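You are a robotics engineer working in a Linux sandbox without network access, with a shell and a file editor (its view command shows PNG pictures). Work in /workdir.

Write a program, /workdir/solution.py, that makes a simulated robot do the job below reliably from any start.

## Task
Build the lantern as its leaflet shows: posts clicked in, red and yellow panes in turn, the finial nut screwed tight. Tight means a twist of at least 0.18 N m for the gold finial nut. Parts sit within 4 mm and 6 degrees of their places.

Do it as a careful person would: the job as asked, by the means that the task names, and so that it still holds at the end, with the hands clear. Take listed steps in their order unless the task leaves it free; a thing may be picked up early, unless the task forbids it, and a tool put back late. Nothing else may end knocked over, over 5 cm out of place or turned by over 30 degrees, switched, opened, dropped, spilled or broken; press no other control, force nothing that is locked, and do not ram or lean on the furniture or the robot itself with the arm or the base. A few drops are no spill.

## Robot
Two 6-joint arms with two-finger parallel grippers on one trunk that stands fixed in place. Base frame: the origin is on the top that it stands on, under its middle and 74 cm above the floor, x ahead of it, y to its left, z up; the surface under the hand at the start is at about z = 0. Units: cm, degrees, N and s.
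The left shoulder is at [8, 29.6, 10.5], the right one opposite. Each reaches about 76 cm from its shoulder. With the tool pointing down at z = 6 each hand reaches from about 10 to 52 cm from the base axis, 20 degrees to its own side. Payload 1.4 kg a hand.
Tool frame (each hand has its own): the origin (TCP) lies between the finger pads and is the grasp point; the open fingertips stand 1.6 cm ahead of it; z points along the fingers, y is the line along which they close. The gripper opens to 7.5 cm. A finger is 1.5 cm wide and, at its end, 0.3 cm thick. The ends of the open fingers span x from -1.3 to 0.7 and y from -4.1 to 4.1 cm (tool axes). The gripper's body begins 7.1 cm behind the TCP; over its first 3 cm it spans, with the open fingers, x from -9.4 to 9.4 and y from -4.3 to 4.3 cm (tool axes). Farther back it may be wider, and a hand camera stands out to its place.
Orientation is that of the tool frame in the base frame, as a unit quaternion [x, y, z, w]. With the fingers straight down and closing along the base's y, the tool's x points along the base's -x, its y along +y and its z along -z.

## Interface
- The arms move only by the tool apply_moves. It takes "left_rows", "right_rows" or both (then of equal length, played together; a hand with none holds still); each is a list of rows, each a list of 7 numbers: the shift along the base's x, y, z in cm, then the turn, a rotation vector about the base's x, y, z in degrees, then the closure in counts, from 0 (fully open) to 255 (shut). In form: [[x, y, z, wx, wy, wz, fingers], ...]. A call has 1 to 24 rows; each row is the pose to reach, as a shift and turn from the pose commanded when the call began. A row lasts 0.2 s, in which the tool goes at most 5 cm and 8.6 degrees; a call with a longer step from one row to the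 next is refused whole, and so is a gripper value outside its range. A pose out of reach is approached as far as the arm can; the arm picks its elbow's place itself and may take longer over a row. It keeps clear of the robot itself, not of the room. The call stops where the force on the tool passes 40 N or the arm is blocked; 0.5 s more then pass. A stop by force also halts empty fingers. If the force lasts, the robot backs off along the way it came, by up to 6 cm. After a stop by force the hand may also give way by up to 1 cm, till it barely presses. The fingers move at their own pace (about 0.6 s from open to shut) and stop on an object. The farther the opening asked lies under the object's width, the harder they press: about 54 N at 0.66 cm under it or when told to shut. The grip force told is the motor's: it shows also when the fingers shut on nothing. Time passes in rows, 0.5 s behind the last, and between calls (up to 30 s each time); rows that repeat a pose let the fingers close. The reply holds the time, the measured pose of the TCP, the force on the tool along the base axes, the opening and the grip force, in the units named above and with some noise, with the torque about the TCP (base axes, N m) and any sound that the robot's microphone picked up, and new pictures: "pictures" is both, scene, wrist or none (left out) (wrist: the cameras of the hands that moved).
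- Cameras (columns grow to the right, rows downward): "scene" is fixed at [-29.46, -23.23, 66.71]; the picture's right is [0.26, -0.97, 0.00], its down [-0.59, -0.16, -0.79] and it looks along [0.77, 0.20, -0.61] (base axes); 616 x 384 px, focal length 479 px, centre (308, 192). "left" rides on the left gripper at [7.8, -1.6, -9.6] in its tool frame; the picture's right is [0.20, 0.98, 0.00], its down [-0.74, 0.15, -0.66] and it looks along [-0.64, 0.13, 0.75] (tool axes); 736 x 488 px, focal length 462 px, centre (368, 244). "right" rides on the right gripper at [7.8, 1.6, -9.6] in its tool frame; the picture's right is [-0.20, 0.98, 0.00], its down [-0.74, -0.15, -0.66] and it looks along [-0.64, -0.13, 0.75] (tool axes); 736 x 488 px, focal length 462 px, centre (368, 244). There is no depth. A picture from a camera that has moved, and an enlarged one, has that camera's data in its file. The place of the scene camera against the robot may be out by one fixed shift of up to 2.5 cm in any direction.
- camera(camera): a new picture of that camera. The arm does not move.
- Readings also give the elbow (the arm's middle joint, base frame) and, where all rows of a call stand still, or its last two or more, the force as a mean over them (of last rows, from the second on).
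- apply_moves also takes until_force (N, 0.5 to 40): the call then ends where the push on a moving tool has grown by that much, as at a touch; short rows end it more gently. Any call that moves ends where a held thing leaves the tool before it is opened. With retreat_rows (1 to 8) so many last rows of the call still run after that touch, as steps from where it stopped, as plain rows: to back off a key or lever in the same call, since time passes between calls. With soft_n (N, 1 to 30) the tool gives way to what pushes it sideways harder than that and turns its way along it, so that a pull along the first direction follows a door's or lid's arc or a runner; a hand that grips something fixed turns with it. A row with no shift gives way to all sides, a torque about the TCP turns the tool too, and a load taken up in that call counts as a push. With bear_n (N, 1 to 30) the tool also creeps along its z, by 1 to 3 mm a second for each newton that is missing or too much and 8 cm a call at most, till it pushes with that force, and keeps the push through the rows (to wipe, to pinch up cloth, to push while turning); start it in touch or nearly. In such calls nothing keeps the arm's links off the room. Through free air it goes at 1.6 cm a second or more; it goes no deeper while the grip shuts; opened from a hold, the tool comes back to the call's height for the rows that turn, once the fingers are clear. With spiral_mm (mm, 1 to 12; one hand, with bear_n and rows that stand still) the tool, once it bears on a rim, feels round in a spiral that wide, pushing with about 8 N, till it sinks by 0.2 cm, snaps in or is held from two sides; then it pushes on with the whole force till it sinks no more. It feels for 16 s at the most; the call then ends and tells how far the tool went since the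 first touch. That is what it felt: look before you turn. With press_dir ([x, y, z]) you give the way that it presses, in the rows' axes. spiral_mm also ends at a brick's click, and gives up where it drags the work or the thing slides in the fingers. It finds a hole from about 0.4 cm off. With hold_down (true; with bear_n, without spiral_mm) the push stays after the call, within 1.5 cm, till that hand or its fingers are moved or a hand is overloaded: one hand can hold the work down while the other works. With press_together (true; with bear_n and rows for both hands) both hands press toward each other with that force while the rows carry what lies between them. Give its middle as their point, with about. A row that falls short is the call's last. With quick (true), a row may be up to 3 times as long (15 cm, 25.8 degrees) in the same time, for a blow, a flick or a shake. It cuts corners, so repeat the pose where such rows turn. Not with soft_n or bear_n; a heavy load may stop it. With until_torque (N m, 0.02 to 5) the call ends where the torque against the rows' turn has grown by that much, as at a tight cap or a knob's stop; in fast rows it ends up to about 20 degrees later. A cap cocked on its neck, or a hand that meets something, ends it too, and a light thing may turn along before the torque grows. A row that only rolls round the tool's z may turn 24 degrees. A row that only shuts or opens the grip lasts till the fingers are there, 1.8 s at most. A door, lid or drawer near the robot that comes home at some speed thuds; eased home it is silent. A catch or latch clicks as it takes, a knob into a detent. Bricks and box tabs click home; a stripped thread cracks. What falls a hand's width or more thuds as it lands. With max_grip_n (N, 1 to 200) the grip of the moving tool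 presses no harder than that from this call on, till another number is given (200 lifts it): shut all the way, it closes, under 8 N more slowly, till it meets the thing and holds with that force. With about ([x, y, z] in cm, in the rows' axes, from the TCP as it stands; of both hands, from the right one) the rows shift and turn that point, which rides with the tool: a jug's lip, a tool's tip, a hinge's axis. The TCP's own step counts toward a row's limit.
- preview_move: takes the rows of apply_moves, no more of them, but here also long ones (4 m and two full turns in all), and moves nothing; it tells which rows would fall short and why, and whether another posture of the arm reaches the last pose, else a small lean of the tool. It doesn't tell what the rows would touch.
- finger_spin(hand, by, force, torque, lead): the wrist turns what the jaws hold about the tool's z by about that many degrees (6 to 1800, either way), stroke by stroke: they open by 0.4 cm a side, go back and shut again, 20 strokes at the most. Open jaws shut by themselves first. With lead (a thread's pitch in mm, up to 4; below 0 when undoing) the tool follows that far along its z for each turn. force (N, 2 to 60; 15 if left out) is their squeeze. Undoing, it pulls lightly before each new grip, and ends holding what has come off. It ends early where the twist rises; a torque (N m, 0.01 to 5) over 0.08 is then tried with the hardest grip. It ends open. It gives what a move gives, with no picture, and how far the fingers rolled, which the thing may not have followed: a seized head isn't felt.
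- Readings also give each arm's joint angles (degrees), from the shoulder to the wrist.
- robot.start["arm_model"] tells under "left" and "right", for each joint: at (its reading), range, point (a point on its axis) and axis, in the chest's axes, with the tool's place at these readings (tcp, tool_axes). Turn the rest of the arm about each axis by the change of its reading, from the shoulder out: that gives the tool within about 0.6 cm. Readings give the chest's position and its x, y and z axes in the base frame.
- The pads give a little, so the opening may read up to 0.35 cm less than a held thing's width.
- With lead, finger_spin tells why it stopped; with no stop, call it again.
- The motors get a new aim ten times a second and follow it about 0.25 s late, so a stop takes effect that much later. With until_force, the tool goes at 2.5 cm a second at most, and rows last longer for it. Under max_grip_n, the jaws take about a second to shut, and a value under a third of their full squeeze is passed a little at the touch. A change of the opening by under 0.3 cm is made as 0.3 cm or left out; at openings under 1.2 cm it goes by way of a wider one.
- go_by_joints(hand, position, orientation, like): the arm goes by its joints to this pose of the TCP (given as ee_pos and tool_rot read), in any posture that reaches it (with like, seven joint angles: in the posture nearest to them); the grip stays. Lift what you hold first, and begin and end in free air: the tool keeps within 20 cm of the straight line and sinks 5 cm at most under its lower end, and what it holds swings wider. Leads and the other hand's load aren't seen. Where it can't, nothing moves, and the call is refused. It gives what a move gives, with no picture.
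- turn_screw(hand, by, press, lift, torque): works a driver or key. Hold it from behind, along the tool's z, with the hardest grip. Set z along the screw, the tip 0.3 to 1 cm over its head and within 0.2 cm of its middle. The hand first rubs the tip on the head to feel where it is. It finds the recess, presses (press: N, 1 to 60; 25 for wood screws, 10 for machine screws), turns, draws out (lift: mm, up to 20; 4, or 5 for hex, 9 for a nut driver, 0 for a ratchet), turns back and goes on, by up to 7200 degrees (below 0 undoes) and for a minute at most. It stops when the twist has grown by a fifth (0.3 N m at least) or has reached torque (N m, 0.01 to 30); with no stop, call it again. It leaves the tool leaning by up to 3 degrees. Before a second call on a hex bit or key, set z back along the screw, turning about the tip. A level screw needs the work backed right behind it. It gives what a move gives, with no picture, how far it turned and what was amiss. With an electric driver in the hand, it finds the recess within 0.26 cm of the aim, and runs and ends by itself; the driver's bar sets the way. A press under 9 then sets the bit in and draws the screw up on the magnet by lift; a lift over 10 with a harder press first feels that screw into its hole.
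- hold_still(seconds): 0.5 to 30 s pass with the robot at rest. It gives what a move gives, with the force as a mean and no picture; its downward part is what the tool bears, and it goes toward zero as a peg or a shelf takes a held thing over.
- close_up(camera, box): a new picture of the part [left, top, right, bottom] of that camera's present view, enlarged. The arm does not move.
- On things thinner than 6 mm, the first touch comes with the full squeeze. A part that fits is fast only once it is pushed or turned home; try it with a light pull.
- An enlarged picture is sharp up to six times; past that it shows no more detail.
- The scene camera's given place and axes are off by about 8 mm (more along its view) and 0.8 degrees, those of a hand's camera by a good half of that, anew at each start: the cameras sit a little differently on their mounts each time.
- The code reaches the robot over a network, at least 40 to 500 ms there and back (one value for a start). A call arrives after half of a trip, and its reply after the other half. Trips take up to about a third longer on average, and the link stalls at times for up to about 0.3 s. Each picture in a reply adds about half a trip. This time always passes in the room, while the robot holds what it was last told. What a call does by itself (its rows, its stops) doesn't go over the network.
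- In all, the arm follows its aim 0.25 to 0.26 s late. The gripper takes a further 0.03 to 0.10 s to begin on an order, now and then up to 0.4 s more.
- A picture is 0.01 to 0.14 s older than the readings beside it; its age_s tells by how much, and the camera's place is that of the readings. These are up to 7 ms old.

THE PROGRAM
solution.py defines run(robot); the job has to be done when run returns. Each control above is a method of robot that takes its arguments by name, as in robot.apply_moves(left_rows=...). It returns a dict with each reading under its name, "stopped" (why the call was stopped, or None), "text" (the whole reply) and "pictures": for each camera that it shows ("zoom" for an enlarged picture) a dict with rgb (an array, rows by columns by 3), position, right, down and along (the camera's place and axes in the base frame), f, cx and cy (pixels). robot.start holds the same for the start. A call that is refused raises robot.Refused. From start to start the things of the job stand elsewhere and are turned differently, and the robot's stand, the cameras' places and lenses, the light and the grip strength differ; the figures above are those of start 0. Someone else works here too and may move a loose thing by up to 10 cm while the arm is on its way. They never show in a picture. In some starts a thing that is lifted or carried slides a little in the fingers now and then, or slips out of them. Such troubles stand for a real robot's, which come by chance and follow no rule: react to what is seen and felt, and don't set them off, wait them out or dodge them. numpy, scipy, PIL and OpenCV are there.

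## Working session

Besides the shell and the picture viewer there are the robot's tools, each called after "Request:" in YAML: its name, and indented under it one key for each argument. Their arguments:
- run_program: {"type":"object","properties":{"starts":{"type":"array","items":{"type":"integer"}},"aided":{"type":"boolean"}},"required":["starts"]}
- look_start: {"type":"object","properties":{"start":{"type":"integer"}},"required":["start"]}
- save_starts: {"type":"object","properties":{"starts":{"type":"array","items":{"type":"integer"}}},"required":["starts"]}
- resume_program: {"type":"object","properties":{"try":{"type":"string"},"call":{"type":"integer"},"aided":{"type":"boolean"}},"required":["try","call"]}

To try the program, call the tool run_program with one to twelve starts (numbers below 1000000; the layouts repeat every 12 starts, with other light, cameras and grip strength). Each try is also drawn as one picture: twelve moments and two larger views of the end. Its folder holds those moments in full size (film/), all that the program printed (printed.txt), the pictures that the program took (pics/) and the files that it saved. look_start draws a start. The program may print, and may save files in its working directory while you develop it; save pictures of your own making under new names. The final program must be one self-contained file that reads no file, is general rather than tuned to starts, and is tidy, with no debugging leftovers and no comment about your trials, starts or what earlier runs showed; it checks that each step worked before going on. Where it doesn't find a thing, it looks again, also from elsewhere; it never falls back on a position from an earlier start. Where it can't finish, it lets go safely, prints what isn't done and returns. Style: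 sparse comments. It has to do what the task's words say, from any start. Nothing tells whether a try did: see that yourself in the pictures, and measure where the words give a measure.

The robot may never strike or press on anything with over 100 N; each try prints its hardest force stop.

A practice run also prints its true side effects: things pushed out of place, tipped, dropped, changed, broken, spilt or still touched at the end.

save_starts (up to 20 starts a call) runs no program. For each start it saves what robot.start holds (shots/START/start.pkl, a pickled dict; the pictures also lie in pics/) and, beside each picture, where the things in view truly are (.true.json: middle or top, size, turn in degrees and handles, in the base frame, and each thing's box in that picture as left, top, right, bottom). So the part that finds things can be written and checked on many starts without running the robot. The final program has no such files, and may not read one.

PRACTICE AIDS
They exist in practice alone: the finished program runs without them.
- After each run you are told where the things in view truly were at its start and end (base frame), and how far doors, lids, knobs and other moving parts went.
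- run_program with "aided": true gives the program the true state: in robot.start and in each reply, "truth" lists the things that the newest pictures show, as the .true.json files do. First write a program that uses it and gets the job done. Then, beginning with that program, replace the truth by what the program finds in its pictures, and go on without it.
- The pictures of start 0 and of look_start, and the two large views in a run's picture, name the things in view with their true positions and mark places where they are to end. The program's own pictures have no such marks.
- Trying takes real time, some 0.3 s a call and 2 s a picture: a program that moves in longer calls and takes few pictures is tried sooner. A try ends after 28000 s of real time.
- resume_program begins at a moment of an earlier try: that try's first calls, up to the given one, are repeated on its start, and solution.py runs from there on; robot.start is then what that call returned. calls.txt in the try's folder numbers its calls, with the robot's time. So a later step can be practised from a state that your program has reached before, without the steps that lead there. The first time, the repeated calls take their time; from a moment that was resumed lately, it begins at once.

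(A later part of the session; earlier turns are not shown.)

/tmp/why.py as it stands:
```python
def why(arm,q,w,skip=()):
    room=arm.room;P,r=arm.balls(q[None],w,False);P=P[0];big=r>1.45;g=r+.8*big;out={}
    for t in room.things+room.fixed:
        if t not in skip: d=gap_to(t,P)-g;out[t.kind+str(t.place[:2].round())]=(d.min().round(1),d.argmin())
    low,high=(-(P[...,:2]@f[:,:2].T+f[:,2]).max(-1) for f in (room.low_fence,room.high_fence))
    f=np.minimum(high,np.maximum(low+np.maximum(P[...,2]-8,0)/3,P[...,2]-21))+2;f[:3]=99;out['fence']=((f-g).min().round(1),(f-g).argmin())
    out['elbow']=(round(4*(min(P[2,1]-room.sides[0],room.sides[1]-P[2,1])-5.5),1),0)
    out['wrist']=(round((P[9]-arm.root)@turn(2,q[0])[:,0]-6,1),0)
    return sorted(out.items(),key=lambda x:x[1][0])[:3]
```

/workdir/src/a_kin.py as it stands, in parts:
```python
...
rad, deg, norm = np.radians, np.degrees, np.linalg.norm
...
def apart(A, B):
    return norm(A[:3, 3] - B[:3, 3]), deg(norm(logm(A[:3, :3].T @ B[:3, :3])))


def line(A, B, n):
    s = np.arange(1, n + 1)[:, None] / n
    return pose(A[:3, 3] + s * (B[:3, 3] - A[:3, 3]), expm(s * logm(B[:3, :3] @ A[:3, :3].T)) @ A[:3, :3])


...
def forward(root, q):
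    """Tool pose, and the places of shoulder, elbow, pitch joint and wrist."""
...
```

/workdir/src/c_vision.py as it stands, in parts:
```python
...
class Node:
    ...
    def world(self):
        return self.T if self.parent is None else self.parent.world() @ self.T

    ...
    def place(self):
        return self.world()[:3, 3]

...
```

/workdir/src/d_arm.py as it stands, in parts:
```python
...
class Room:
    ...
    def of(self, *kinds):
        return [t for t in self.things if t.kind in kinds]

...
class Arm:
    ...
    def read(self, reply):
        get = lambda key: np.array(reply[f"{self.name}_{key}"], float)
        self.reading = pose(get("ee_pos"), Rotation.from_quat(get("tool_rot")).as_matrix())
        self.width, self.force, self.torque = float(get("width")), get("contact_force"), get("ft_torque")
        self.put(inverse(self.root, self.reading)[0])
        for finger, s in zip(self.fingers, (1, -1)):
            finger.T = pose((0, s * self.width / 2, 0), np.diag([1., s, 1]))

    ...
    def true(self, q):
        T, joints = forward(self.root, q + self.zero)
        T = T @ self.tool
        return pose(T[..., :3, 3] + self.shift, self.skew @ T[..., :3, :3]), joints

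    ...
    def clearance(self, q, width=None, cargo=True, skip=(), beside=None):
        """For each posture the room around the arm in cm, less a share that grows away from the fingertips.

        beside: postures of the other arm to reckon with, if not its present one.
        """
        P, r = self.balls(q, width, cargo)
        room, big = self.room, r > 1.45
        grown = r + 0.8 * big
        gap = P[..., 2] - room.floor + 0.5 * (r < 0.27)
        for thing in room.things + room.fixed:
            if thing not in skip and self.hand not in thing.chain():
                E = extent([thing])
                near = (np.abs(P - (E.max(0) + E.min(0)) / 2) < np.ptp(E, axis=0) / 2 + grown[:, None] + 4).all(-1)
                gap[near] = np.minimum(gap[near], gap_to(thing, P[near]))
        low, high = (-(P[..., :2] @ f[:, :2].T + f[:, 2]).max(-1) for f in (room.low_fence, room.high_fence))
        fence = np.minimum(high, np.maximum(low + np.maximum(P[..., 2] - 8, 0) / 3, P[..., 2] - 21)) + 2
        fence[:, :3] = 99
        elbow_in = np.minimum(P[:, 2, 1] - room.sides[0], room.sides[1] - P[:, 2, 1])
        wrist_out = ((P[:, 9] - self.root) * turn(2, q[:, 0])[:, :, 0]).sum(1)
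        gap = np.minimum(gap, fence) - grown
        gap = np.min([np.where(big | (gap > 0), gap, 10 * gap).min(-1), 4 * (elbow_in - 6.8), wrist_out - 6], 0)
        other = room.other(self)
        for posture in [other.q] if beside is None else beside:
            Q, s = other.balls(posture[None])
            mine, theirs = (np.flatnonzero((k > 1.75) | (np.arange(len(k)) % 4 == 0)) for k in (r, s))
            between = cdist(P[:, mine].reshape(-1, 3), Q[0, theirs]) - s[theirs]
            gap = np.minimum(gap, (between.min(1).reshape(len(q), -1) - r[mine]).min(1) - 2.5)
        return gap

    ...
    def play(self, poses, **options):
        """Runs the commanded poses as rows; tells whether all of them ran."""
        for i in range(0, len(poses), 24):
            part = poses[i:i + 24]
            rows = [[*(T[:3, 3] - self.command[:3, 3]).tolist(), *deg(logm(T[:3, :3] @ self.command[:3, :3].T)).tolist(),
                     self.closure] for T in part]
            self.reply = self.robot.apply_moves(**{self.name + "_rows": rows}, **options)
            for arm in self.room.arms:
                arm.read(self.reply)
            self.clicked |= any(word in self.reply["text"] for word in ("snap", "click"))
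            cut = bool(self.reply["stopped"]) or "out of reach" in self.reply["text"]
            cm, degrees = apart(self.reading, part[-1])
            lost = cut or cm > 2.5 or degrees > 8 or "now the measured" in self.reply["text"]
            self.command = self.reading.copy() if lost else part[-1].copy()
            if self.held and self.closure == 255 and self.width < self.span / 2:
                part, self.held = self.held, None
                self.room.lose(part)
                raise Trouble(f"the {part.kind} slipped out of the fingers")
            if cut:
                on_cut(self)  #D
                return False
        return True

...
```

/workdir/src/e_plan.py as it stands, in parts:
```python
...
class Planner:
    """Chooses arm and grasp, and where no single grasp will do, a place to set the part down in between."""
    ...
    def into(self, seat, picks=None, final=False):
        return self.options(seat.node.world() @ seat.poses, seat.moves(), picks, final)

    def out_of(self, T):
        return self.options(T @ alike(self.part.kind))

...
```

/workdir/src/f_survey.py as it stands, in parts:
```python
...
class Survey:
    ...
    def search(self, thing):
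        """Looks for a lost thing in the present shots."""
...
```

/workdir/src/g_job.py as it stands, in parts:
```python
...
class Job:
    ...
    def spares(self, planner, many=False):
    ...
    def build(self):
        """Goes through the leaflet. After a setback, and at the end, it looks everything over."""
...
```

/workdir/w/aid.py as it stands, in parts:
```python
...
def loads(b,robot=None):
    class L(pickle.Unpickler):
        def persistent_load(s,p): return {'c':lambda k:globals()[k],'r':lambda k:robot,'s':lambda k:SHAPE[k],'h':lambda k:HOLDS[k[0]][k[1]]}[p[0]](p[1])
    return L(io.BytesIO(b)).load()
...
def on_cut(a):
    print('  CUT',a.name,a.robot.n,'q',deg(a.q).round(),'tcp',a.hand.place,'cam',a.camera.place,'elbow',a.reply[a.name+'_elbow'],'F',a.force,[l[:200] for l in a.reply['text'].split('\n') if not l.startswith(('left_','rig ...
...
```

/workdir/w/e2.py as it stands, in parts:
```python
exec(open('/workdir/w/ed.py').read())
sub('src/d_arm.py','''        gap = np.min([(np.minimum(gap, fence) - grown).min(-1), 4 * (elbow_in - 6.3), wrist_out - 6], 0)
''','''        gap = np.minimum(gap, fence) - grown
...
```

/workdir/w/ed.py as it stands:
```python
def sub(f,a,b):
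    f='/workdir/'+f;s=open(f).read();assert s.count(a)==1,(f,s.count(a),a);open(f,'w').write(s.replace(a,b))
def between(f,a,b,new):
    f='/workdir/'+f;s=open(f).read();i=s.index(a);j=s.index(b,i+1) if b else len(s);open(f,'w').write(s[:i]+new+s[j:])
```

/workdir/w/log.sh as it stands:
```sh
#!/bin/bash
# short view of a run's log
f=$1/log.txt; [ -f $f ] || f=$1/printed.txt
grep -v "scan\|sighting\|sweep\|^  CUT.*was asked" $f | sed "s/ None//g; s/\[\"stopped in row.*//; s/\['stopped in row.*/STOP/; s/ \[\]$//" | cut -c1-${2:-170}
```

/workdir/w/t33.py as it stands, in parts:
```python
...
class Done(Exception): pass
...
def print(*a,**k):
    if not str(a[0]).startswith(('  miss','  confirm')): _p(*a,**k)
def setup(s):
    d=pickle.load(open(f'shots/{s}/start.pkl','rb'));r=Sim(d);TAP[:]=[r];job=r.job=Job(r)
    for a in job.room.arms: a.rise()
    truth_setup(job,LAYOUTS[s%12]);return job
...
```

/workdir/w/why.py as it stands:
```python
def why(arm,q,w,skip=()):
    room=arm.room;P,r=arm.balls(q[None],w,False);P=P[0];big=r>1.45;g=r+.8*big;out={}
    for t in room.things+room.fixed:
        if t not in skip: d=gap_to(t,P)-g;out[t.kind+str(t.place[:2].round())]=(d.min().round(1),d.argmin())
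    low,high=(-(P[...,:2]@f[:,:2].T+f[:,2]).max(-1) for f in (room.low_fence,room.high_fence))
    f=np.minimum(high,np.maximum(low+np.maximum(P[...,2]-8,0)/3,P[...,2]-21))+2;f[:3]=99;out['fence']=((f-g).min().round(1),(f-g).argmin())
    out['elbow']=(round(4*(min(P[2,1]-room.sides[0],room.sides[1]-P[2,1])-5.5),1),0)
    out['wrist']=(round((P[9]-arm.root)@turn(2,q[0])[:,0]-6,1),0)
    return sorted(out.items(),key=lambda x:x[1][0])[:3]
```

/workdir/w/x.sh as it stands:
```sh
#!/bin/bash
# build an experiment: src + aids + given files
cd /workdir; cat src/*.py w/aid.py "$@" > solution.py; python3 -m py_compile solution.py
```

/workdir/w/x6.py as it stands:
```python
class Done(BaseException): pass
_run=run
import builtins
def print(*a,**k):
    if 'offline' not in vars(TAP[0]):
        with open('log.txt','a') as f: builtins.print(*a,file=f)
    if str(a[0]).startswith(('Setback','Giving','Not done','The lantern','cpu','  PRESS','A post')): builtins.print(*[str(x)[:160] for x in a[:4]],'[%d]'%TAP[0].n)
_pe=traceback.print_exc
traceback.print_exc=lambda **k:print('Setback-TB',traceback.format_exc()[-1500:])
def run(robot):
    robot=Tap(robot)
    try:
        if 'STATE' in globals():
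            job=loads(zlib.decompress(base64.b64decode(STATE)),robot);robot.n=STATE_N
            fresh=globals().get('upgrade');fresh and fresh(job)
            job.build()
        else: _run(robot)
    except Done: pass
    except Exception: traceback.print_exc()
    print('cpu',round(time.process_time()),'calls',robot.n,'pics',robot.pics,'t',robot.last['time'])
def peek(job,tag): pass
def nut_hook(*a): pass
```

```bash
cd /workdir; sleep 100; sed -n '/layout 9/,$p' /tmp/a.txt | grep -v "watch\|strokes" | cut -c1-120; sed -n '/layout 6/,$p' /tmp/b.txt | cut -c1-140 | head -24; sed -n '/layout 8/,/cpu/p' /tmp/a.txt | cut -c1-140 | sed -n '14,40p'
```

```text
== layout 9
RING  [20.9 -9.4  2.6] 8.8 right lean 25.0 25.0
POST  [ 15.4 -14.    1.4] 12.4 left lean 20.0 20.0
POST  [ 22.2 -16.5   1.4] 12.2 left lean 25.0 25.0
POST  [ 27.7 -11.9   1.4] 12.5 left lean 20.0 20.0
POST  [26.4 -4.8  1.4] 12.9 left lean 15.0 15.0
POST  [19.6 -2.3  1.4] 12.9 left lean 10.0 10.0
POST  [14.1 -6.9  1.4] 13.0 left lean 10.0 10.0
RED  [ 18.8 -15.3   1.1] 8.8 right lean 10.0 10.0
RED  [16.9 -4.6  1.1] 10.4 right lean 20.0 20.0
RED  [27.1 -8.3  1.1] 9.2 right lean 10.0 10.0
YELLOW  [ 14.7 -10.5   1.1] 10.2 right lean 10.0 10.0
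YELLOW  [ 24.9 -14.2   1.1] 9.5 right lean 20.0 20.0
YELLOW  [23.  -3.5  1.1] 6.3 right lean 35.0 35.0
ROOF  [20.9 -9.4  9.9] 12.2 right lean 20.0 20.0
NUT DETOUR [44. -6.  0.] 6.8 right lean 42.0 34.0
NUT  [20.9 -9.4 14. ] 9.4 right lean 20.0 20.0
The nut's twist is 0.50 N m.
cpu 45 calls 309 t 602
== layout 10
RING  [22.9 -9.8  2.6] 7.9 left lean 35.0 35.0
POST  [24.3 -2.7  1.4] 13.0 left lean 10.0 10.0
POST  [17.4 -5.1  1.4] 13.0 left lean 10.0 10.0
POST  [ 16.1 -12.2   1.4] 12.8 left lean 15.0 15.0
POST  [ 21.5 -16.9   1.4] 12.2 left lean 25.0 25.0
POST  [ 28.4 -14.5   1.4] 12.1 right lean 25.0 25.0
POST  [29.7 -7.4  1.4] 12.4 left lean 15.0 15.0
RED  [ 18.8 -14.5   1.1] 8.6 right lean 10.0 10.0
RED  [ 29.  -11.    1.1] 8.8 right lean 20.0 20.0
RED DETOUR [ 36.2 -27.3   0.5] 7.9 right lean 30.0 30.0
RED  [20.9 -3.9  1.1] 10.4 right lean 10.0 10.0
YELLOW  [ 24.9 -15.7   1.1] 10.0 right lean 20.0 20.0
YELLOW  [16.8 -8.6  1.1] 9.2 right lean 10.0 10.0
YELLOW DETOUR [ 36.2 -27.3   0.5] 5.7 right lean 35.0 35.0
YELLOW  [27.  -5.1  1.1] 8.8 right lean 10.0 10.0
ROOF  [22.9 -9.8  9.9] 12.2 right lean 20.0 20.0
NUT DETOUR [48.  8.  0.] 5.7 left lean 45.0 34.0
NUT  [22.9 -9.8 14. ] 9.2 left lean 25.0 25.0
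The nut's twist is 0.50 N m.
cpu 42 calls 338 t 677
== layout 6
RING  [ 23.6 -12.6   2.6] 8.8 right lean 30.0 30.0
  watch 544 14.2 [[46.  3. 22.]] [-35.  15.  85.  46. -60. 111.]
POST  [30.3 -9.8  1.4] 12.5 right lean 20.0 20.0
  watch 542 14.4 [[17. 15. 22.]] [-32.  -4. 111.  51. -61.   2.]
POST  [24.5 -5.4  1.4] 12.8 left lean 15.0 15.0
  watch 266 13.4 [[ 11. -25.  20.]] [ -3. -27. 130.  68.  37.  -4.]
POST  [17.8 -8.2  1.4] 12.8 left lean 15.0 15.0
  watch 263 13.6 [[ 44. -17.  29.]] [ -1.  14.  88.  82.  33. 105.]
  watch 199 13.3 [[ 47. -11.  31.]] [  8.  28.  76.  82.  54. 101.]
POST  [ 16.9 -15.4   1.4] 12.3 right lean 20.0 20.0
  watch 552 13.8 [[42.  3. 26.]] [-41.   6.  89.  47. -46. 110.]
POST  [ 22.7 -19.8   1.4] 11.0 right lean 35.0 35.0
  watch 561 13.5 [[ 9.  4. 23.]] [-62.  -0. 108.  31. -48. -27.]
Setback: no way to grasp the post and bring it in
Setback: no way to grasp the post and bring it in
Setback: no way to grasp the post and bring it in
Setback: no way to grasp the post and bring it in
Setback: no way to grasp the post and bring it in
Setback: no way to grasp the post and bring it in
Setback: no way to grasp the post and bring it in
Traceback (most recent call last):
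  File "/workdir/w/t33.py", line 41, in <module>
    try: job=setup(s);job.build()
POST  [22.4 -6.9  1.4] 12.8 left lean 15.0 15.0
  watch 146 12.2 [[ 15. -35.  19.]] [ -7. -27. 121.  82.  36. -64.]
RED DETOUR [ 22.4 -10.5   1.1] -6.7 right lean 20.0 20.0
  watch 505 13.6 [[48. 11. 19.]] [-26.   6. 108.  18. -52. 104.]
RED  [ 13.  -15.9   1.1] -5.6 left lean 25.0 25.0
  watch 34 2.9 [[ 17. -29.  38.]] [ 11. -24.  69.  74.  -5. -10.]
RED  [ 22.4 -10.5   1.1] 10.2 right lean 15.0 15.0
  watch 477 13.4 [[52.  8. 30.]] [-33.  27.  53.  65. -30. 111.]
RED  [13.  -5.1  1.1] 8.2 right lean 10.0 10.0
  watch 340 13.5 [[12. 23. 22.]] [-16.  -8. 125.  76. -48.   6.]
YELLOW  [ 19.2 -15.9   1.1] 10.1 right lean 10.0 10.0
  watch 514 14.0 [[ 5. 12. 30.]] [-56. -10. 107.  82. -29. -37.]
YELLOW DETOUR [ 36.5 -27.3   0.5] -3.9 right lean 25.0 25.0
  watch 459 13.2 [[10. -8. 25.]] [-65.  -0. 106.  27.  -0. -73.]
YELLOW  [  9.8 -10.5   1.1] -2.8 right lean 10.0 10.0
  watch 478 13.6 [[37.  9. 29.]] [-45.  -3.  91.  60. -31. 108.]
YELLOW  [19.2 -5.1  1.1] 6.6 right lean 25.0 25.0
  watch 386 14.1 [[34. 23. 27.]] [-28. -19. 104.  60. -31.  95.]
ROOF  [ 16.1 -10.5   9.9] 11.9 left lean 25.0 25.0
  watch 213 9.8 [[39. -5. 32.]] [17. 22. 76. 82. 35. 91.]
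NUT DETOUR [28.  4.  0.] 2.8 right lean 27.0 21.0
NUT DETOUR [ 38. -12.   0.] 6.5 left lean 39.0 34.0
NUT  [ 16.1 -10.5  14. ] 8.6 left lean 25.0 25.0
  watch 199 13.0 [[ 40. -19.  26.]] [ -3.   6. 108.  82.  42. 111.]
  strokes -80 5 [ 16.1 -10.5  13.8]
The nut's twist is 0.50 N m.
```

```bash
cd /workdir; cat > w/t52.py <<'E'
src=open('w/t33.py').read().split("if __name__")[0];exec(src);exec(open('w/why.py').read())
job=setup(6)
_c=Job.choose
def choose(s,seat):
    try: return _c(s,seat)
    except Trouble:
        print('sides',s.room.sides,'seat',seat.node.place)
        for part in s.room.of('post'):
            if part.parent is not s.base:
                p=Planner(s.room,part);pk=p.out_of(part.world());pl=p.into(seat,None,True);print(part.place)
                for (a,h),(sc,T) in pk.items(): print(a.name,h.final,'pick',np.isfinite(sc).sum(),sc.max().round(1),'place',np.isfinite(pl[a,h][0]).sum(),pl[a,h][0].max().round(1))
                for (a,h),(sc,T) in pk.items():
                    if h.final: print(a.name,np.flatnonzero(np.isfinite(sc))*5-65,np.flatnonzero(np.isfinite(pl[a,h][0]))*5-65)
                print([ (x.node.place.round(),x.part is None) for x in s.spares(p)])
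        raise Done()
Job.choose=choose
try: job.build()
except Done: pass
E
python3 w/t52.py | grep -v watch
```

```text
RING  [ 23.6 -12.6   2.6] 8.8 right lean 30.0 30.0
POST  [30.3 -9.8  1.4] 12.5 right lean 20.0 20.0
POST  [24.5 -5.4  1.4] 12.8 left lean 15.0 15.0
POST  [17.8 -8.2  1.4] 12.8 left lean 15.0 15.0
POST  [ 16.9 -15.4   1.4] 12.3 right lean 20.0 20.0
POST  [ 22.7 -19.8   1.4] 11.0 right lean 35.0 35.0
sides (-45.5641986602963, 45.0) seat [ 29.37 -16.95   1.4 ]
```

```bash
cd /workdir; cat > w/t53.py <<'E'
exec(open('w/lib.py').read())
import re
rows=[]
for run in sorted(glob.glob('runs/02[2-8]*')+glob.glob('runs/031*')):
    s=int(re.search(r'start(\d+)',run)[1])
    if s%12 not in (2,3,7,8,9,10): continue
    for f in sorted(glob.glob(run+'/s0*.pkl')):
        try: job=loads(open(f,'rb').read(),None)
        except Exception as e: continue
        a=job.room.right;e=forward(a.root,a.q)[1][1];et=a.true(a.q)[1][1]
        if e[1]<-35: rows.append((s%12,run[5:],f[-8:-4],deg(a.q[:3]).round().tolist(),round(e[1],1),round(et[1],1),round(job.room.kit[:,1].min(),1)))
for r in sorted(rows,key=lambda r:r[4])[:30]: print(*r)
E
python3 w/t53.py
```

```text
8 025_start104 0363 [76.0, -27.0, 121.0] -39.9 -39.7 -44.7
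8 031_start128 0326 [51.0, -29.0, 123.0] -38.5 -38.3 -44.8
10 031_start130 0252 [40.0, -31.0, 126.0] -37.4 -37.5 -42.4
8 031_start128 0761 [85.0, -20.0, 118.0] -37.0 -37.1 -44.8
8 025_start104 0309 [49.0, -25.0, 120.0] -36.8 -36.6 -44.7
8 031_start128 0361 [77.0, -20.0, 115.0] -36.8 -36.8 -44.8
8 031_start128 0071 [28.0, -32.0, 140.0] -35.6 -35.2 -44.8
7 027_start31 0699 [74.0, -17.0, 130.0] -35.3 -35.1 -43.6
3 031_start123 0299 [30.0, -29.0, 133.0] -35.3 -35.1 -41.4
8 025_start104 0071 [26.0, -32.0, 141.0] -35.2 -34.8 -44.7
```

```bash
cd /workdir; python3 - <<'E'
exec(open('w/ed.py').read())
sub('src/d_arm.py',"elbow_in = np.minimum(P[:, 2, 1] - room.sides[0], room.sides[1] - P[:, 2, 1])","elbow_in = np.minimum(P[:, 2, 1] - room.sides[0], room.sides[1] - P[:, 2, 1]) - 4.2 - 3.5 * np.abs(np.cos(q[:, 0]))")
sub('src/d_arm.py',"4 * (elbow_in - 6.8)","4 * elbow_in")
sub('w/why.py',"-P[2,1])-5.5)","-P[2,1])-4.2-3.5*abs(np.cos(q[0])))")
E
python3 w/t33.py 8 | grep -v "watch\|POST"; w/log.sh runs/031_start123 200 | sed -n '/^NUT  /,/Setback/p' | tail -42
```

```text
== layout 8
RING  [ 16.1 -10.5   2.6] 8.2 left lean 35.0 35.0
RED DETOUR [ 22.4 -10.5   1.1] -6.7 right lean 20.0 20.0
RED  [ 13.  -15.9   1.1] -5.6 left lean 25.0 25.0
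RED  [ 22.4 -10.5   1.1] 10.2 right lean 15.0 15.0
RED  [13.  -5.1  1.1] 8.2 right lean 10.0 10.0
YELLOW  [ 19.2 -15.9   1.1] 10.1 right lean 10.0 10.0
YELLOW DETOUR [ 36.5 -27.3   0.5] 5.6 right lean 25.0 25.0
YELLOW  [  9.8 -10.5   1.1] 8.5 right lean 10.0 10.0
Setback: no clear way for the right arm
YELLOW  [19.2 -5.1  1.1] 6.6 right lean 25.0 25.0
ROOF  [ 16.1 -10.5   9.9] 12.0 right lean 20.0 20.0
NUT DETOUR [28.  4.  0.] 2.9 right lean 27.0 21.0
NUT DETOUR [ 38. -12.   0.] 6.7 left lean 39.0 34.0
NUT  [ 16.1 -10.5  14. ] 8.9 right lean 20.0 20.0
  strokes -65 65 [ 16.1  -10.5   13.65]
The nut's twist is 0.50 N m.
cpu 66 calls 357 t 722
  File "solution.py", line 2034, in g
    o=f(**kw);s.n+=1
           ~~~~~~~~~~~~^^
Refused: row 1 steps farther than a row can; nothing moved

During handling of the above exception, another exception occurred:

Traceback (most recent call last):
  File "solution.py", line 1996, in build
    self.advance(seat)
    ~~~~~~~~~~~~^^^^^^
  File "solution.py", line 1975, in advance
    self.put(part, self.plan)
    ~~~~~~~~^^^^^^^^^^^^^^^^^
  File "solution.py", line 1829, in put
    return self.thread(plan, goal)
           ~~~~~~~~~~~^^^^^^^^^^^^
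  File "solution.py", line 1879, in thread
    return self.screw(plan, T)
           ~~~~~~~~~~^^^^^^^^^
  File "solution.py", line 1927, in screw
    arm.swing(level, centre, 0)
    ~~~~~~~~~^^^^^^^^^^^^^^^^^^
  File "solution.py", line 866, in swing
    return self.play(self.to_read(orbit(T, centre, angles)), **options)
           ~~~~~~~~~^^^^^^^^^^^^^^^^^^^^^^^^^^^^^^^^^^^^^^^^^^^^^^^^^^^
  File "solution.py", line 786, in play
    self.reply = self.robot.apply_moves(**{self.name + "_rows": rows}, **options)
                 ~~~~~~~~~~~~~~~~~~~~~~^^^^^^^^^^^^^^^^^^^^^^^^^^^^^^^^^^^^^^^^^^
  File "solution.py", line 2034, in g
    o=f(**kw);s.n+=1
Refused: row 1 steps farther than a row can; nothing moved
Setback: row 1 steps farther than a row can; nothing moved
```

```bash
cd /workdir; w/log.sh runs/031_start123 170 | sed -n '/^NUT  /,/Traceback/p' | cut -c1-150; w/log.sh runs/031_start123 170 | grep -n "line.*in screw" -A1 | head -4; w/log.sh runs/031_start123 170 | sed -n '/^Setback: row/,$p' | cut -c1-150
```

```text
NUT  [28.2 -7.5 14. ] 8.9 left lean 25.0 25.0
  [638] fix nut: 0.99:102 all 0.99:102 palm(2.8,0.4) nut(1.5,5.9)
  [641] fix nut: 0.95:114 all 0.95:114 palm(1.0,0.0) nut(1.0,3.7)
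  [645] closed left lag [ 0.1 -1.9 -0.7] F [ 0.   0.7 -0.4] tq [ 0.   -0.02 -0.01] w 2.67
  watch 132 12.7 [[ 33. -35.  20.]] [ -1.  -1.  95.  80.  39. -84.]
  [650] fix base: 0.00:0/0.79:68 all 0.88:244 | 0.86:7/0.96:23 all 0.83:267 palm(2.5,0.1) palm(4.7,0.4) nut(1.0,1.0) base(0.0,0.0)
  [655] fix base: 0.00:0/0.62:53 all 0.83:223 | 0.87:7/0.92:21 all 0.83:261 palm(0.9,0.0) palm(0.6,0.1) nut(0.3,0.5) base(0.3,0.1)
  miss [0.25 0.36]
  [661] touch [-0.03  0.02  1.24] left lag [0.7 0.3 2.4] F [-3.6  6.6 -5.7] tq [-0.1   0.06  0.  ] w 2.67
  [662] touch [0.03 0.07 0.96] left lag [1.1 1.  1.1] F [ 2.6 -5.   2.1] tq [0.05 0.   0.03] w 2.67
  [663] touch [0.01 0.04 0.87] left lag [1.2 1.3 1.7] F [ 1.5 -2.   1.1] tq [0.03 0.01 0.  ] w 2.67
  [664] touch [-0.09  0.07  0.65] left lag [0.3 2.1 0.9] F [ 1.3 -3.1  0.3] tq [-0.02  0.05  0.04] w 2.67
  [665] touch [ 0.04 -0.05  0.51] left lag [0.8 1.6 1.1] F [ 1.6 -3.7  2.3] tq [0.04 0.   0.04] w 2.67
  [666] touch [0.04 0.13 0.29] left lag [1.2 2.8 0.3] F [ 3.9 -4.6  2.3] tq [-0.38  0.14 -0.04] w 2.69
  [667] touch [-0.04  0.15  0.23] left lag [0.8 4.3 1.2] F [ 4.3 -3.2  5. ] tq [-0.19  0.29 -0.03] w 2.69
  [668] touch [-0.05  0.13  0.2 ] left lag [0.3 5.6 2.3] F [2.5 0.2 2.4] tq [-0.19  0.33 -0.06] w 2.69
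  [669] touch [0.01 0.15 0.16] left lag [0.5 7.  3.4] F [ 0.7 -2.7  6.2] tq [0.16 0.06 0.05] w 2.68
  [670] touch [-0.07  0.12  0.11] left lag [-0.2  8.2  4.4] F [2.  2.2 7.7] tq [-0.13  0.34 -0.07] w 2.68
  [671] touch [-0.07  0.11  0.08] left lag [-0.9  9.3  5.6] F [-0.8  5.8  6.5] tq [-0.14  0.21 -0.04] w 2.68
  [672] touch [-0.04  0.1   0.05] left lag [-1.2 10.3  6.8] F [-5.1  9.6  5.8] tq [-0.41  0.11  0.02] w 2.68
  [673] first turn -60 40 free 0.26 left lag [1.1 1.2 2.6] F [-2.   1.8  0.4] tq [0.13 0.21 0.12] w 2.68
  [674] pull left lag [ 1.8  1.5 -2.9] F [ -5.3   6.4 -13.7] tq [-0.21 -0.02  0.02] w 2.68
  strokes -70 40 [28.23 -7.58 14.05]
  [681] turn 110 0 left lag [1.1 0.8 1.6] F [-5.3  6.3  0. ] tq [-0.1   0.01  0.09] w 2.66
  [686] turn 110 110 left lag [1.6 1.9 1.6] F [-6.8  7.8 -0.8] tq [-0.2  -0.33  0.03] w 2.53
  [691] turn 110 220 left lag [1.8 1.6 1.8] F [-6.7  6.3 -0.1] tq [-0.09 -0.32  0.12] w 2.69
  [696] turn 110 329 left lag [1.8 1.1 2. ] F [-4.9  7.5 -0.2] tq [-0.29 -0.35  0.09] w 2.52
  [701] turn 110 439 left lag [2.  2.  1.4] F [-5.6  5.8  0. ] tq [ 0.   -0.17  0.11] w 2.68
  [706] turn 110 549 left lag [3.  2.  0.9] F [ 2.4 -3.3  1.7] tq [-0.38 -0.27  0.02] w 2.53
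  [711] turn 110 659 left lag [2.6 3.9 0.3] F [-5.3  6.5 -0.3] tq [-0.01 -0.14  0.09] w 2.68
  [716] turn 110 769 left lag [2.1 2.5 2. ] F [-3.6  5.7  0.2] tq [-0.06 -0.04  0.05] w 2.53
  [721] turn 110 878 left lag [2.2 3.7 1. ] F [ 2.1 -3.6  1.4] tq [-0.09 -0.11  0.09] w 2.68
  [726] turn 110 988 left lag [3.1 3.5 0.4] F [-5.3  5.3  0.5] tq [ 0.03 -0.16  0.05] w 2.53
  [731] turn 110 1098 left lag [3.1 4.2 1.1] F [-4.6  5.8 -0.6] tq [ 0.03 -0.14  0.11] w 2.68
  [736] turn 110 1207 left lag [2.4 2.6 2.7] F [-5.2  7.7 -0.5] tq [-0.2  -0.29  0.06] w 2.5
  [741] turn 110 1317 left lag [2.9 3.6 0.2] F [-3.9  6.5 -0.8] tq [-0.02 -0.04  0.06] w 2.68
  [746] turn 110 1427 left lag [2.1 2.2 2.4] F [-4.9  6.9  0. ] tq [-0.18 -0.26  0.1 ] w 2.5
  [751] turn 110 1537 left lag [2.4 3.5 1.7] F [-3.9  4.7 -0.6] tq [0.14 0.12 0.06] w 2.68
  [756] turn 110 1646 left lag [2.5 2.7 2.5] F [-4.6  5.4  0. ] tq [0.25 0.09 0.05] w 2.5
  [761] turn 110 1756 left lag [ 2.2  3.2 -0.2] F [-6.1  8.6 -3.7] tq [-0.14 -0.18  0.03] w 2.68
  [766] turn 110 1866 left lag [2.4 1.9 1.9] F [-5.   5.   0.8] tq [-0.15 -0.13  0.1 ] w 2.49
  CUT left 771 q [-62.  25.  66.  67.   9. -23.] tcp [28.04 -6.94 15.85] cam [18.77 -2.07 21.02] elbow [12.18, 18.39, 34.39] F [-2.2  4.7  0.1] ["left
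  [771] turn 33 1975 left lag [0. 0. 0.] F [-2.2  4.7  0.1] tq [ 0.01 -0.06 -0.09] w 2.68 STOP
  [772] tighten 5 0.09 left lag [-0.2  3.4  2.1] F [ 1.5 -2.   7.5] tq [ 0.17 -0.02  0.07] w 2.68
  [773] tighten 3 0.09 left lag [0.6 4.1 1.9] F [ 0.4 -2.5  7.9] tq [ 0.08 -0.07  0.26] w 2.68
  [774] tighten 1 0.09 left lag [0.1 3.6 2. ] F [ 0.9 -1.9  7.4] tq [ 0.07 -0.01  0.31] w 2.67
  [775] tighten -1 0.09 left lag [-0.1  3.1  1.9] F [ 1.  -2.4  7.5] tq [-0.13  0.1   0.31] w 2.67
  [776] tighten -3 0.09 left lag [0.3 2.6 2. ] F [ 3.2 -2.3  8.2] tq [-0.08  0.18  0.12] w 2.65
  [777] tighten -5 0.09 left lag [1.  2.4 2.1] F [ 1.3 -4.2  7.7] tq [0.05 0.04 0.18] w 2.63
  [778] tighten -7 0.09 left lag [1.2 2.  1.9] F [ 2.1 -1.7  6.4] tq [-0.06  0.08  0.1 ] w 2.6
  [779] tighten -9 0.09 left lag [1.4 1.8 1.9] F [0.3 1.9 3.8] tq [-0.08  0.11  0.07] w 2.58
  [780] tighten -11 0.09 left lag [1.5 1.5 1.9] F [ 1.6 -2.2  7.6] tq [ 0.07  0.06 -0.01] w 2.51
  [781] tighten -13 0.09 left lag [1.5 1.3 1.9] F [ 1.7 -2.   5.6] tq [-0.02  0.13  0.09] w 2.5
  [782] tighten -15 0.09 left lag [1.3 1.  1.9] F [ 2.8 -2.4  6.9] tq [-0.13  0.11  0.22] w 2.49
  [783] tighten -17 0.09 left lag [1.3 0.8 1.8] F [ 2.2 -2.7  7. ] tq [-0.07  0.18  0.31] w 2.49
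Traceback (most recent call last):
312:  File "solution.py", line 1910, in screw
313-    arm.swing(level, centre, start)
--
345:  File "solution.py", line 1927, in screw
Setback: row 1 steps farther than a row can; nothing moved
  review base 0.88 [0.4 1.5] [1.]
  review pane rack 0.92 [0.4 0.1]
  review post rack 0.64 [0.5 0.5]
CHECKPOINT 875 t=1321
  [878] fix base: 0.00:0 all 0.90:172 palm(2.1,0.3) base(0.2,0.0)
  [881] fix base: 0.00:0 all 0.85:198 palm(0.3,0.0) base(0.2,0.0)
  [883] closed right lag [-1.2 -0.9  0.5] F [-3.1 -2.8  0.2] tq [ 0.06 -0.18  0.06] w 2.69
  strokes -65 65 [28.27 -7.24 13.5 ]
  CUT right 888 q [ 43.   7.  89.  79.  17. -73.] tcp [28.42 -7.6  15.64] cam [ 32.03 -18.09  21.8 ] elbow [9.69, -26.6, 36.71] F [-4.  -3.4  0. ] ["r
  [888] turn 4 0 right lag [0. 0. 0.] F [-4.  -3.4  0. ] tq [ 0.03 -0.21 -0.23] w 2.52 STOP
  [889] tighten 59 0.10 right lag [0.3 1.1 3.2] F [ 2.7 -2.1  9.2] tq [0.25 0.13 0.18] w 2.52
  [890] tighten 57 0.10 right lag [0.9 0.6 3.3] F [-0.8 -1.1  6.7] tq [ 0.03 -0.02  0.29] w 2.52
  [891] tighten 55 0.10 right lag [1.3 0.3 3.4] F [ 2.1 -0.2  9.1] tq [ 0.05 -0.1   0.35] w 2.52
  [892] tighten 53 0.10 right lag [0.5 0.9 3.4] F [ 1.2 -1.7  8.4] tq [ 0.17 -0.11  0.46] w 2.52
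The nut's twist is 0.36 N m.
  [899] fix base: 0.00:0 all 0.91:173 | 0.00:0 all 0.00:0 palm(0.4,0.0) palm(0.0,0.0) base(0.1,0.0)
  confirm nut [ 0.93 27.74] 0.28 1.2
  review base 0.87 [0.1 0.1] [0.9 0.9]
  review pane rack 0.96 [0.2 0.1]
The lantern is built.
cpu 148 calls 965 pics 223 t 1498.1
```

```bash
cd /workdir; w/log.sh runs/031_start120 170 | sed -n '/^NUT  /,$p' | cut -c1-150
```

```text
NUT  [ 36.8 -14.3  14. ] 8.9 right lean 20.0 20.0
  [633] fix nut: 0.94:88 all 0.94:88 palm(2.5,0.6) nut(2.2,1.0)
  [636] fix nut: 0.93:96 all 0.93:96 palm(0.5,0.1) nut(0.4,0.3)
  [640] closed right lag [ 0.4 -0.6  1.2] F [-0.4 -0.9  0.6] tq [0.   0.   0.02] w 2.69
  watch 472 13.1 [[48. 13. 25.]] [-30.  -1. 115.   7. -32. 111.]
  [646] fix base: 0.00:0/0.95:68 all 0.93:234 | 0.68:100/0.75:21 all 0.76:328 palm(1.9,0.4) palm(2.9,0.5) nut(3.4,1.0) base(0.2,0.1)
  [651] fix base: 0.00:0/0.77:51 all 0.89:214 | 0.70:99/0.67:15 all 0.74:315 palm(0.4,0.1) palm(0.2,0.0) nut(0.1,0.5) base(0.1,0.0)
  miss [0.12 0.59]
  [659] touch [-0.13 -0.02  1.16] right lag [-1.2 -0.3  2.5] F [2.9 1.9 1.3] tq [-0.03  0.02 -0.04] w 2.69
  [660] touch [0.03 0.04 1.12] right lag [-1.   0.2  3.6] F [-3.8 -1.4 -2.6] tq [ 0.05 -0.02 -0.01] w 2.69
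  [661] touch [-0.06  0.03  0.9 ] right lag [-1.6  0.4  2.9] F [3.5 2.9 1.2] tq [-0.03  0.01  0.02] w 2.69
  [662] touch [ 0.03 -0.01  0.77] right lag [-1.3  0.3  3.1] F [0.6 1.  0.9] tq [-0.02  0.03 -0.01] w 2.69
  [663] touch [-0.01 -0.01  0.58] right lag [-1.4  0.1  2.8] F [2.1 2.2 1.8] tq [-0.01  0.07 -0.01] w 2.69
  [664] touch [0.02 0.02 0.42] right lag [-1.2  0.3  2.7] F [5.4 2.3 3. ] tq [ 0.    0.06 -0.03] w 2.69
  [665] touch [ 0.02 -0.    0.37] right lag [-1.   0.3  3.7] F [3.1 0.8 5.3] tq [0.01 0.08 0.03] w 2.69
  [666] touch [0.   0.06 0.27] right lag [-0.9  0.9  4.1] F [-0.8  2.9  3.1] tq [-0.52 -0.2  -0.01] w 2.69
  [667] touch [0.02 0.06 0.23] right lag [-0.7  1.5  5.3] F [-5.1  0.5  1.4] tq [-0.28 -0.33 -0.03] w 2.69
  [668] touch [-0.01  0.02  0.21] right lag [-0.8  1.7  6.5] F [ 0.6  3.5 11.1] tq [-0.57 -0.16 -0.02] w 2.69
  [669] first turn -60 65 free 0.29 right lag [-0.3  0.1  2.9] F [-3.7 -1.4 -5.1] tq [-0.29  0.3   0.06] w 2.69
  [670] pull right lag [-4.4 -2.  -2.1] F [ -5.2  -2.9 -13.3] tq [ 0.02 -0.07  0.02] w 2.69
  strokes -65 65 [ 36.77 -14.35  14.21]
  [677] turn 129 0 right lag [-6.7 -1.4  2.6] F [-4.3 -2.6 -0.1] tq [0.08 0.06 0.08] w 2.67
  [682] turn 129 129 right lag [-5.5 -1.7  3. ] F [-5.6 -3.9  0.4] tq [ 0.28 -0.13  0.07] w 2.5
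  [687] turn 130 259 right lag [-5.6 -0.9  3. ] F [-2.3 -2.7  0.5] tq [ 0.42 -0.12  0.07] w 2.5
  [692] turn 130 388 right lag [-5.9 -1.5  3.4] F [1.1 0.3 4.6] tq [ 0.33 -0.13  0.04] w 2.5
  [697] turn 129 518 right lag [-6.1 -0.4  2.7] F [-5.3 -4.5 -1.5] tq [ 0.34 -0.18  0.07] w 2.51
  [702] turn 129 647 right lag [-6.9  0.2  3.6] F [-0.6 -1.5  3.1] tq [ 0.42 -0.27  0.02] w 2.53
  [707] turn 129 777 right lag [-6.6  0.4  2.7] F [-2.5 -0.9 -0.2] tq [ 0.31 -0.22  0.09] w 2.53
  [712] turn 129 906 right lag [-7.8  1.6  3.5] F [2.4 0.7 4.9] tq [0.25 0.18 0.07] w 2.53
  [717] turn 129 1035 right lag [-7.7  2.   3.5] F [1.9 1.9 4.2] tq [0.12 0.14 0.12] w 2.53
  [722] turn 129 1165 right lag [-7.6  2.7  2.3] F [-5.1 -1.3  0. ] tq [0.05 0.03 0.03] w 2.53
  [727] turn 129 1294 right lag [-8.1  4.2  2.9] F [-6.1 -2.3  0.1] tq [0.2  0.1  0.06] w 2.53
  [732] turn 129 1423 right lag [-8.4  4.6  3.4] F [-6.7 -2.5 -2.1] tq [ 0.27 -0.16  0.05] w 2.51
  [737] turn 129 1552 right lag [-7.9  5.1  3. ] F [-5.8 -2.2 -1.5] tq [ 0.3  -0.08  0.06] w 2.51
  [742] turn 129 1682 right lag [-8.   5.2  2.5] F [-6.3 -1.   0.3] tq [0.1  0.07 0.03] w 2.51
  [747] turn 129 1811 right lag [-0.8  8.7  2.6] F [-4.6  0.1 -0.3] tq [-0.11 -0.02  0.09] w 2.53
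  CUT right 752 q [ 25.  10.  86.  70.  12. -36.] tcp [ 36.57 -14.5   15.76] cam [ 31.29 -23.48  22.34] elbow [11.8, -27.2, 36.51] F [1.4 1.6 1.4] ["r
  [752] turn 31 1940 right lag [0. 0. 0.] F [1.4 1.6 1.4] tq [ 0.02  0.05 -0.13] w 2.51 STOP
  [753] tighten 32 0.07 right lag [-0.9  0.5  2.9] F [-2.5 -2.   5.4] tq [ 0.03 -0.02  0.17] w 2.51
  [754] tighten 30 0.07 right lag [-1.   0.5  2.8] F [1.6 0.  7.9] tq [0.04 0.01 0.42] w 2.51
The nut's twist is 0.35 N m.
  [761] fix base: 0.00:0 all 0.44:172 | 0.00:0 all 0.00:0 palm(5.4,0.1) palm(0.0,0.0) base(1.1,0.1)
Setback: the base is not seen where it was
  review base 0.84 [ 0.6 10.6] [0.4 0.9]
  review pane rack 0.96 [0.1 0. ]
  review post rack 0.86 [0.4 0.1]
The lantern is built.
cpu 80 calls 786 pics 179 t 1106.8
```

```bash
cd /workdir; python3 - <<'E'
exec(open('w/ed.py').read())
sub('src/d_arm.py','''        for i in range(0, len(poses), 24):
            part = poses[i:i + 24]
            rows =''','''        poses = list(poses)
        while poses:
            cm, degrees = apart(self.command, poses[0])
            poses[:1] = line(self.command, poses[0], int(max(cm / 4.5, degrees / 8)) + 1)
            part, poses = poses[:24], poses[24:]
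            rows =''')
sub('src/d_arm.py','''                part, self.held = self.held, None
''','''                on_cut(self)  #D
                part, self.held = self.held, None
''')
E
python3 w/t33.py 9 | tail -3; w/x.sh w/x6.py
```

```text
  strokes -65 65 [20.9  -9.4  13.65]
The nut's twist is 0.50 N m.
cpu 46 calls 306 t 588
```

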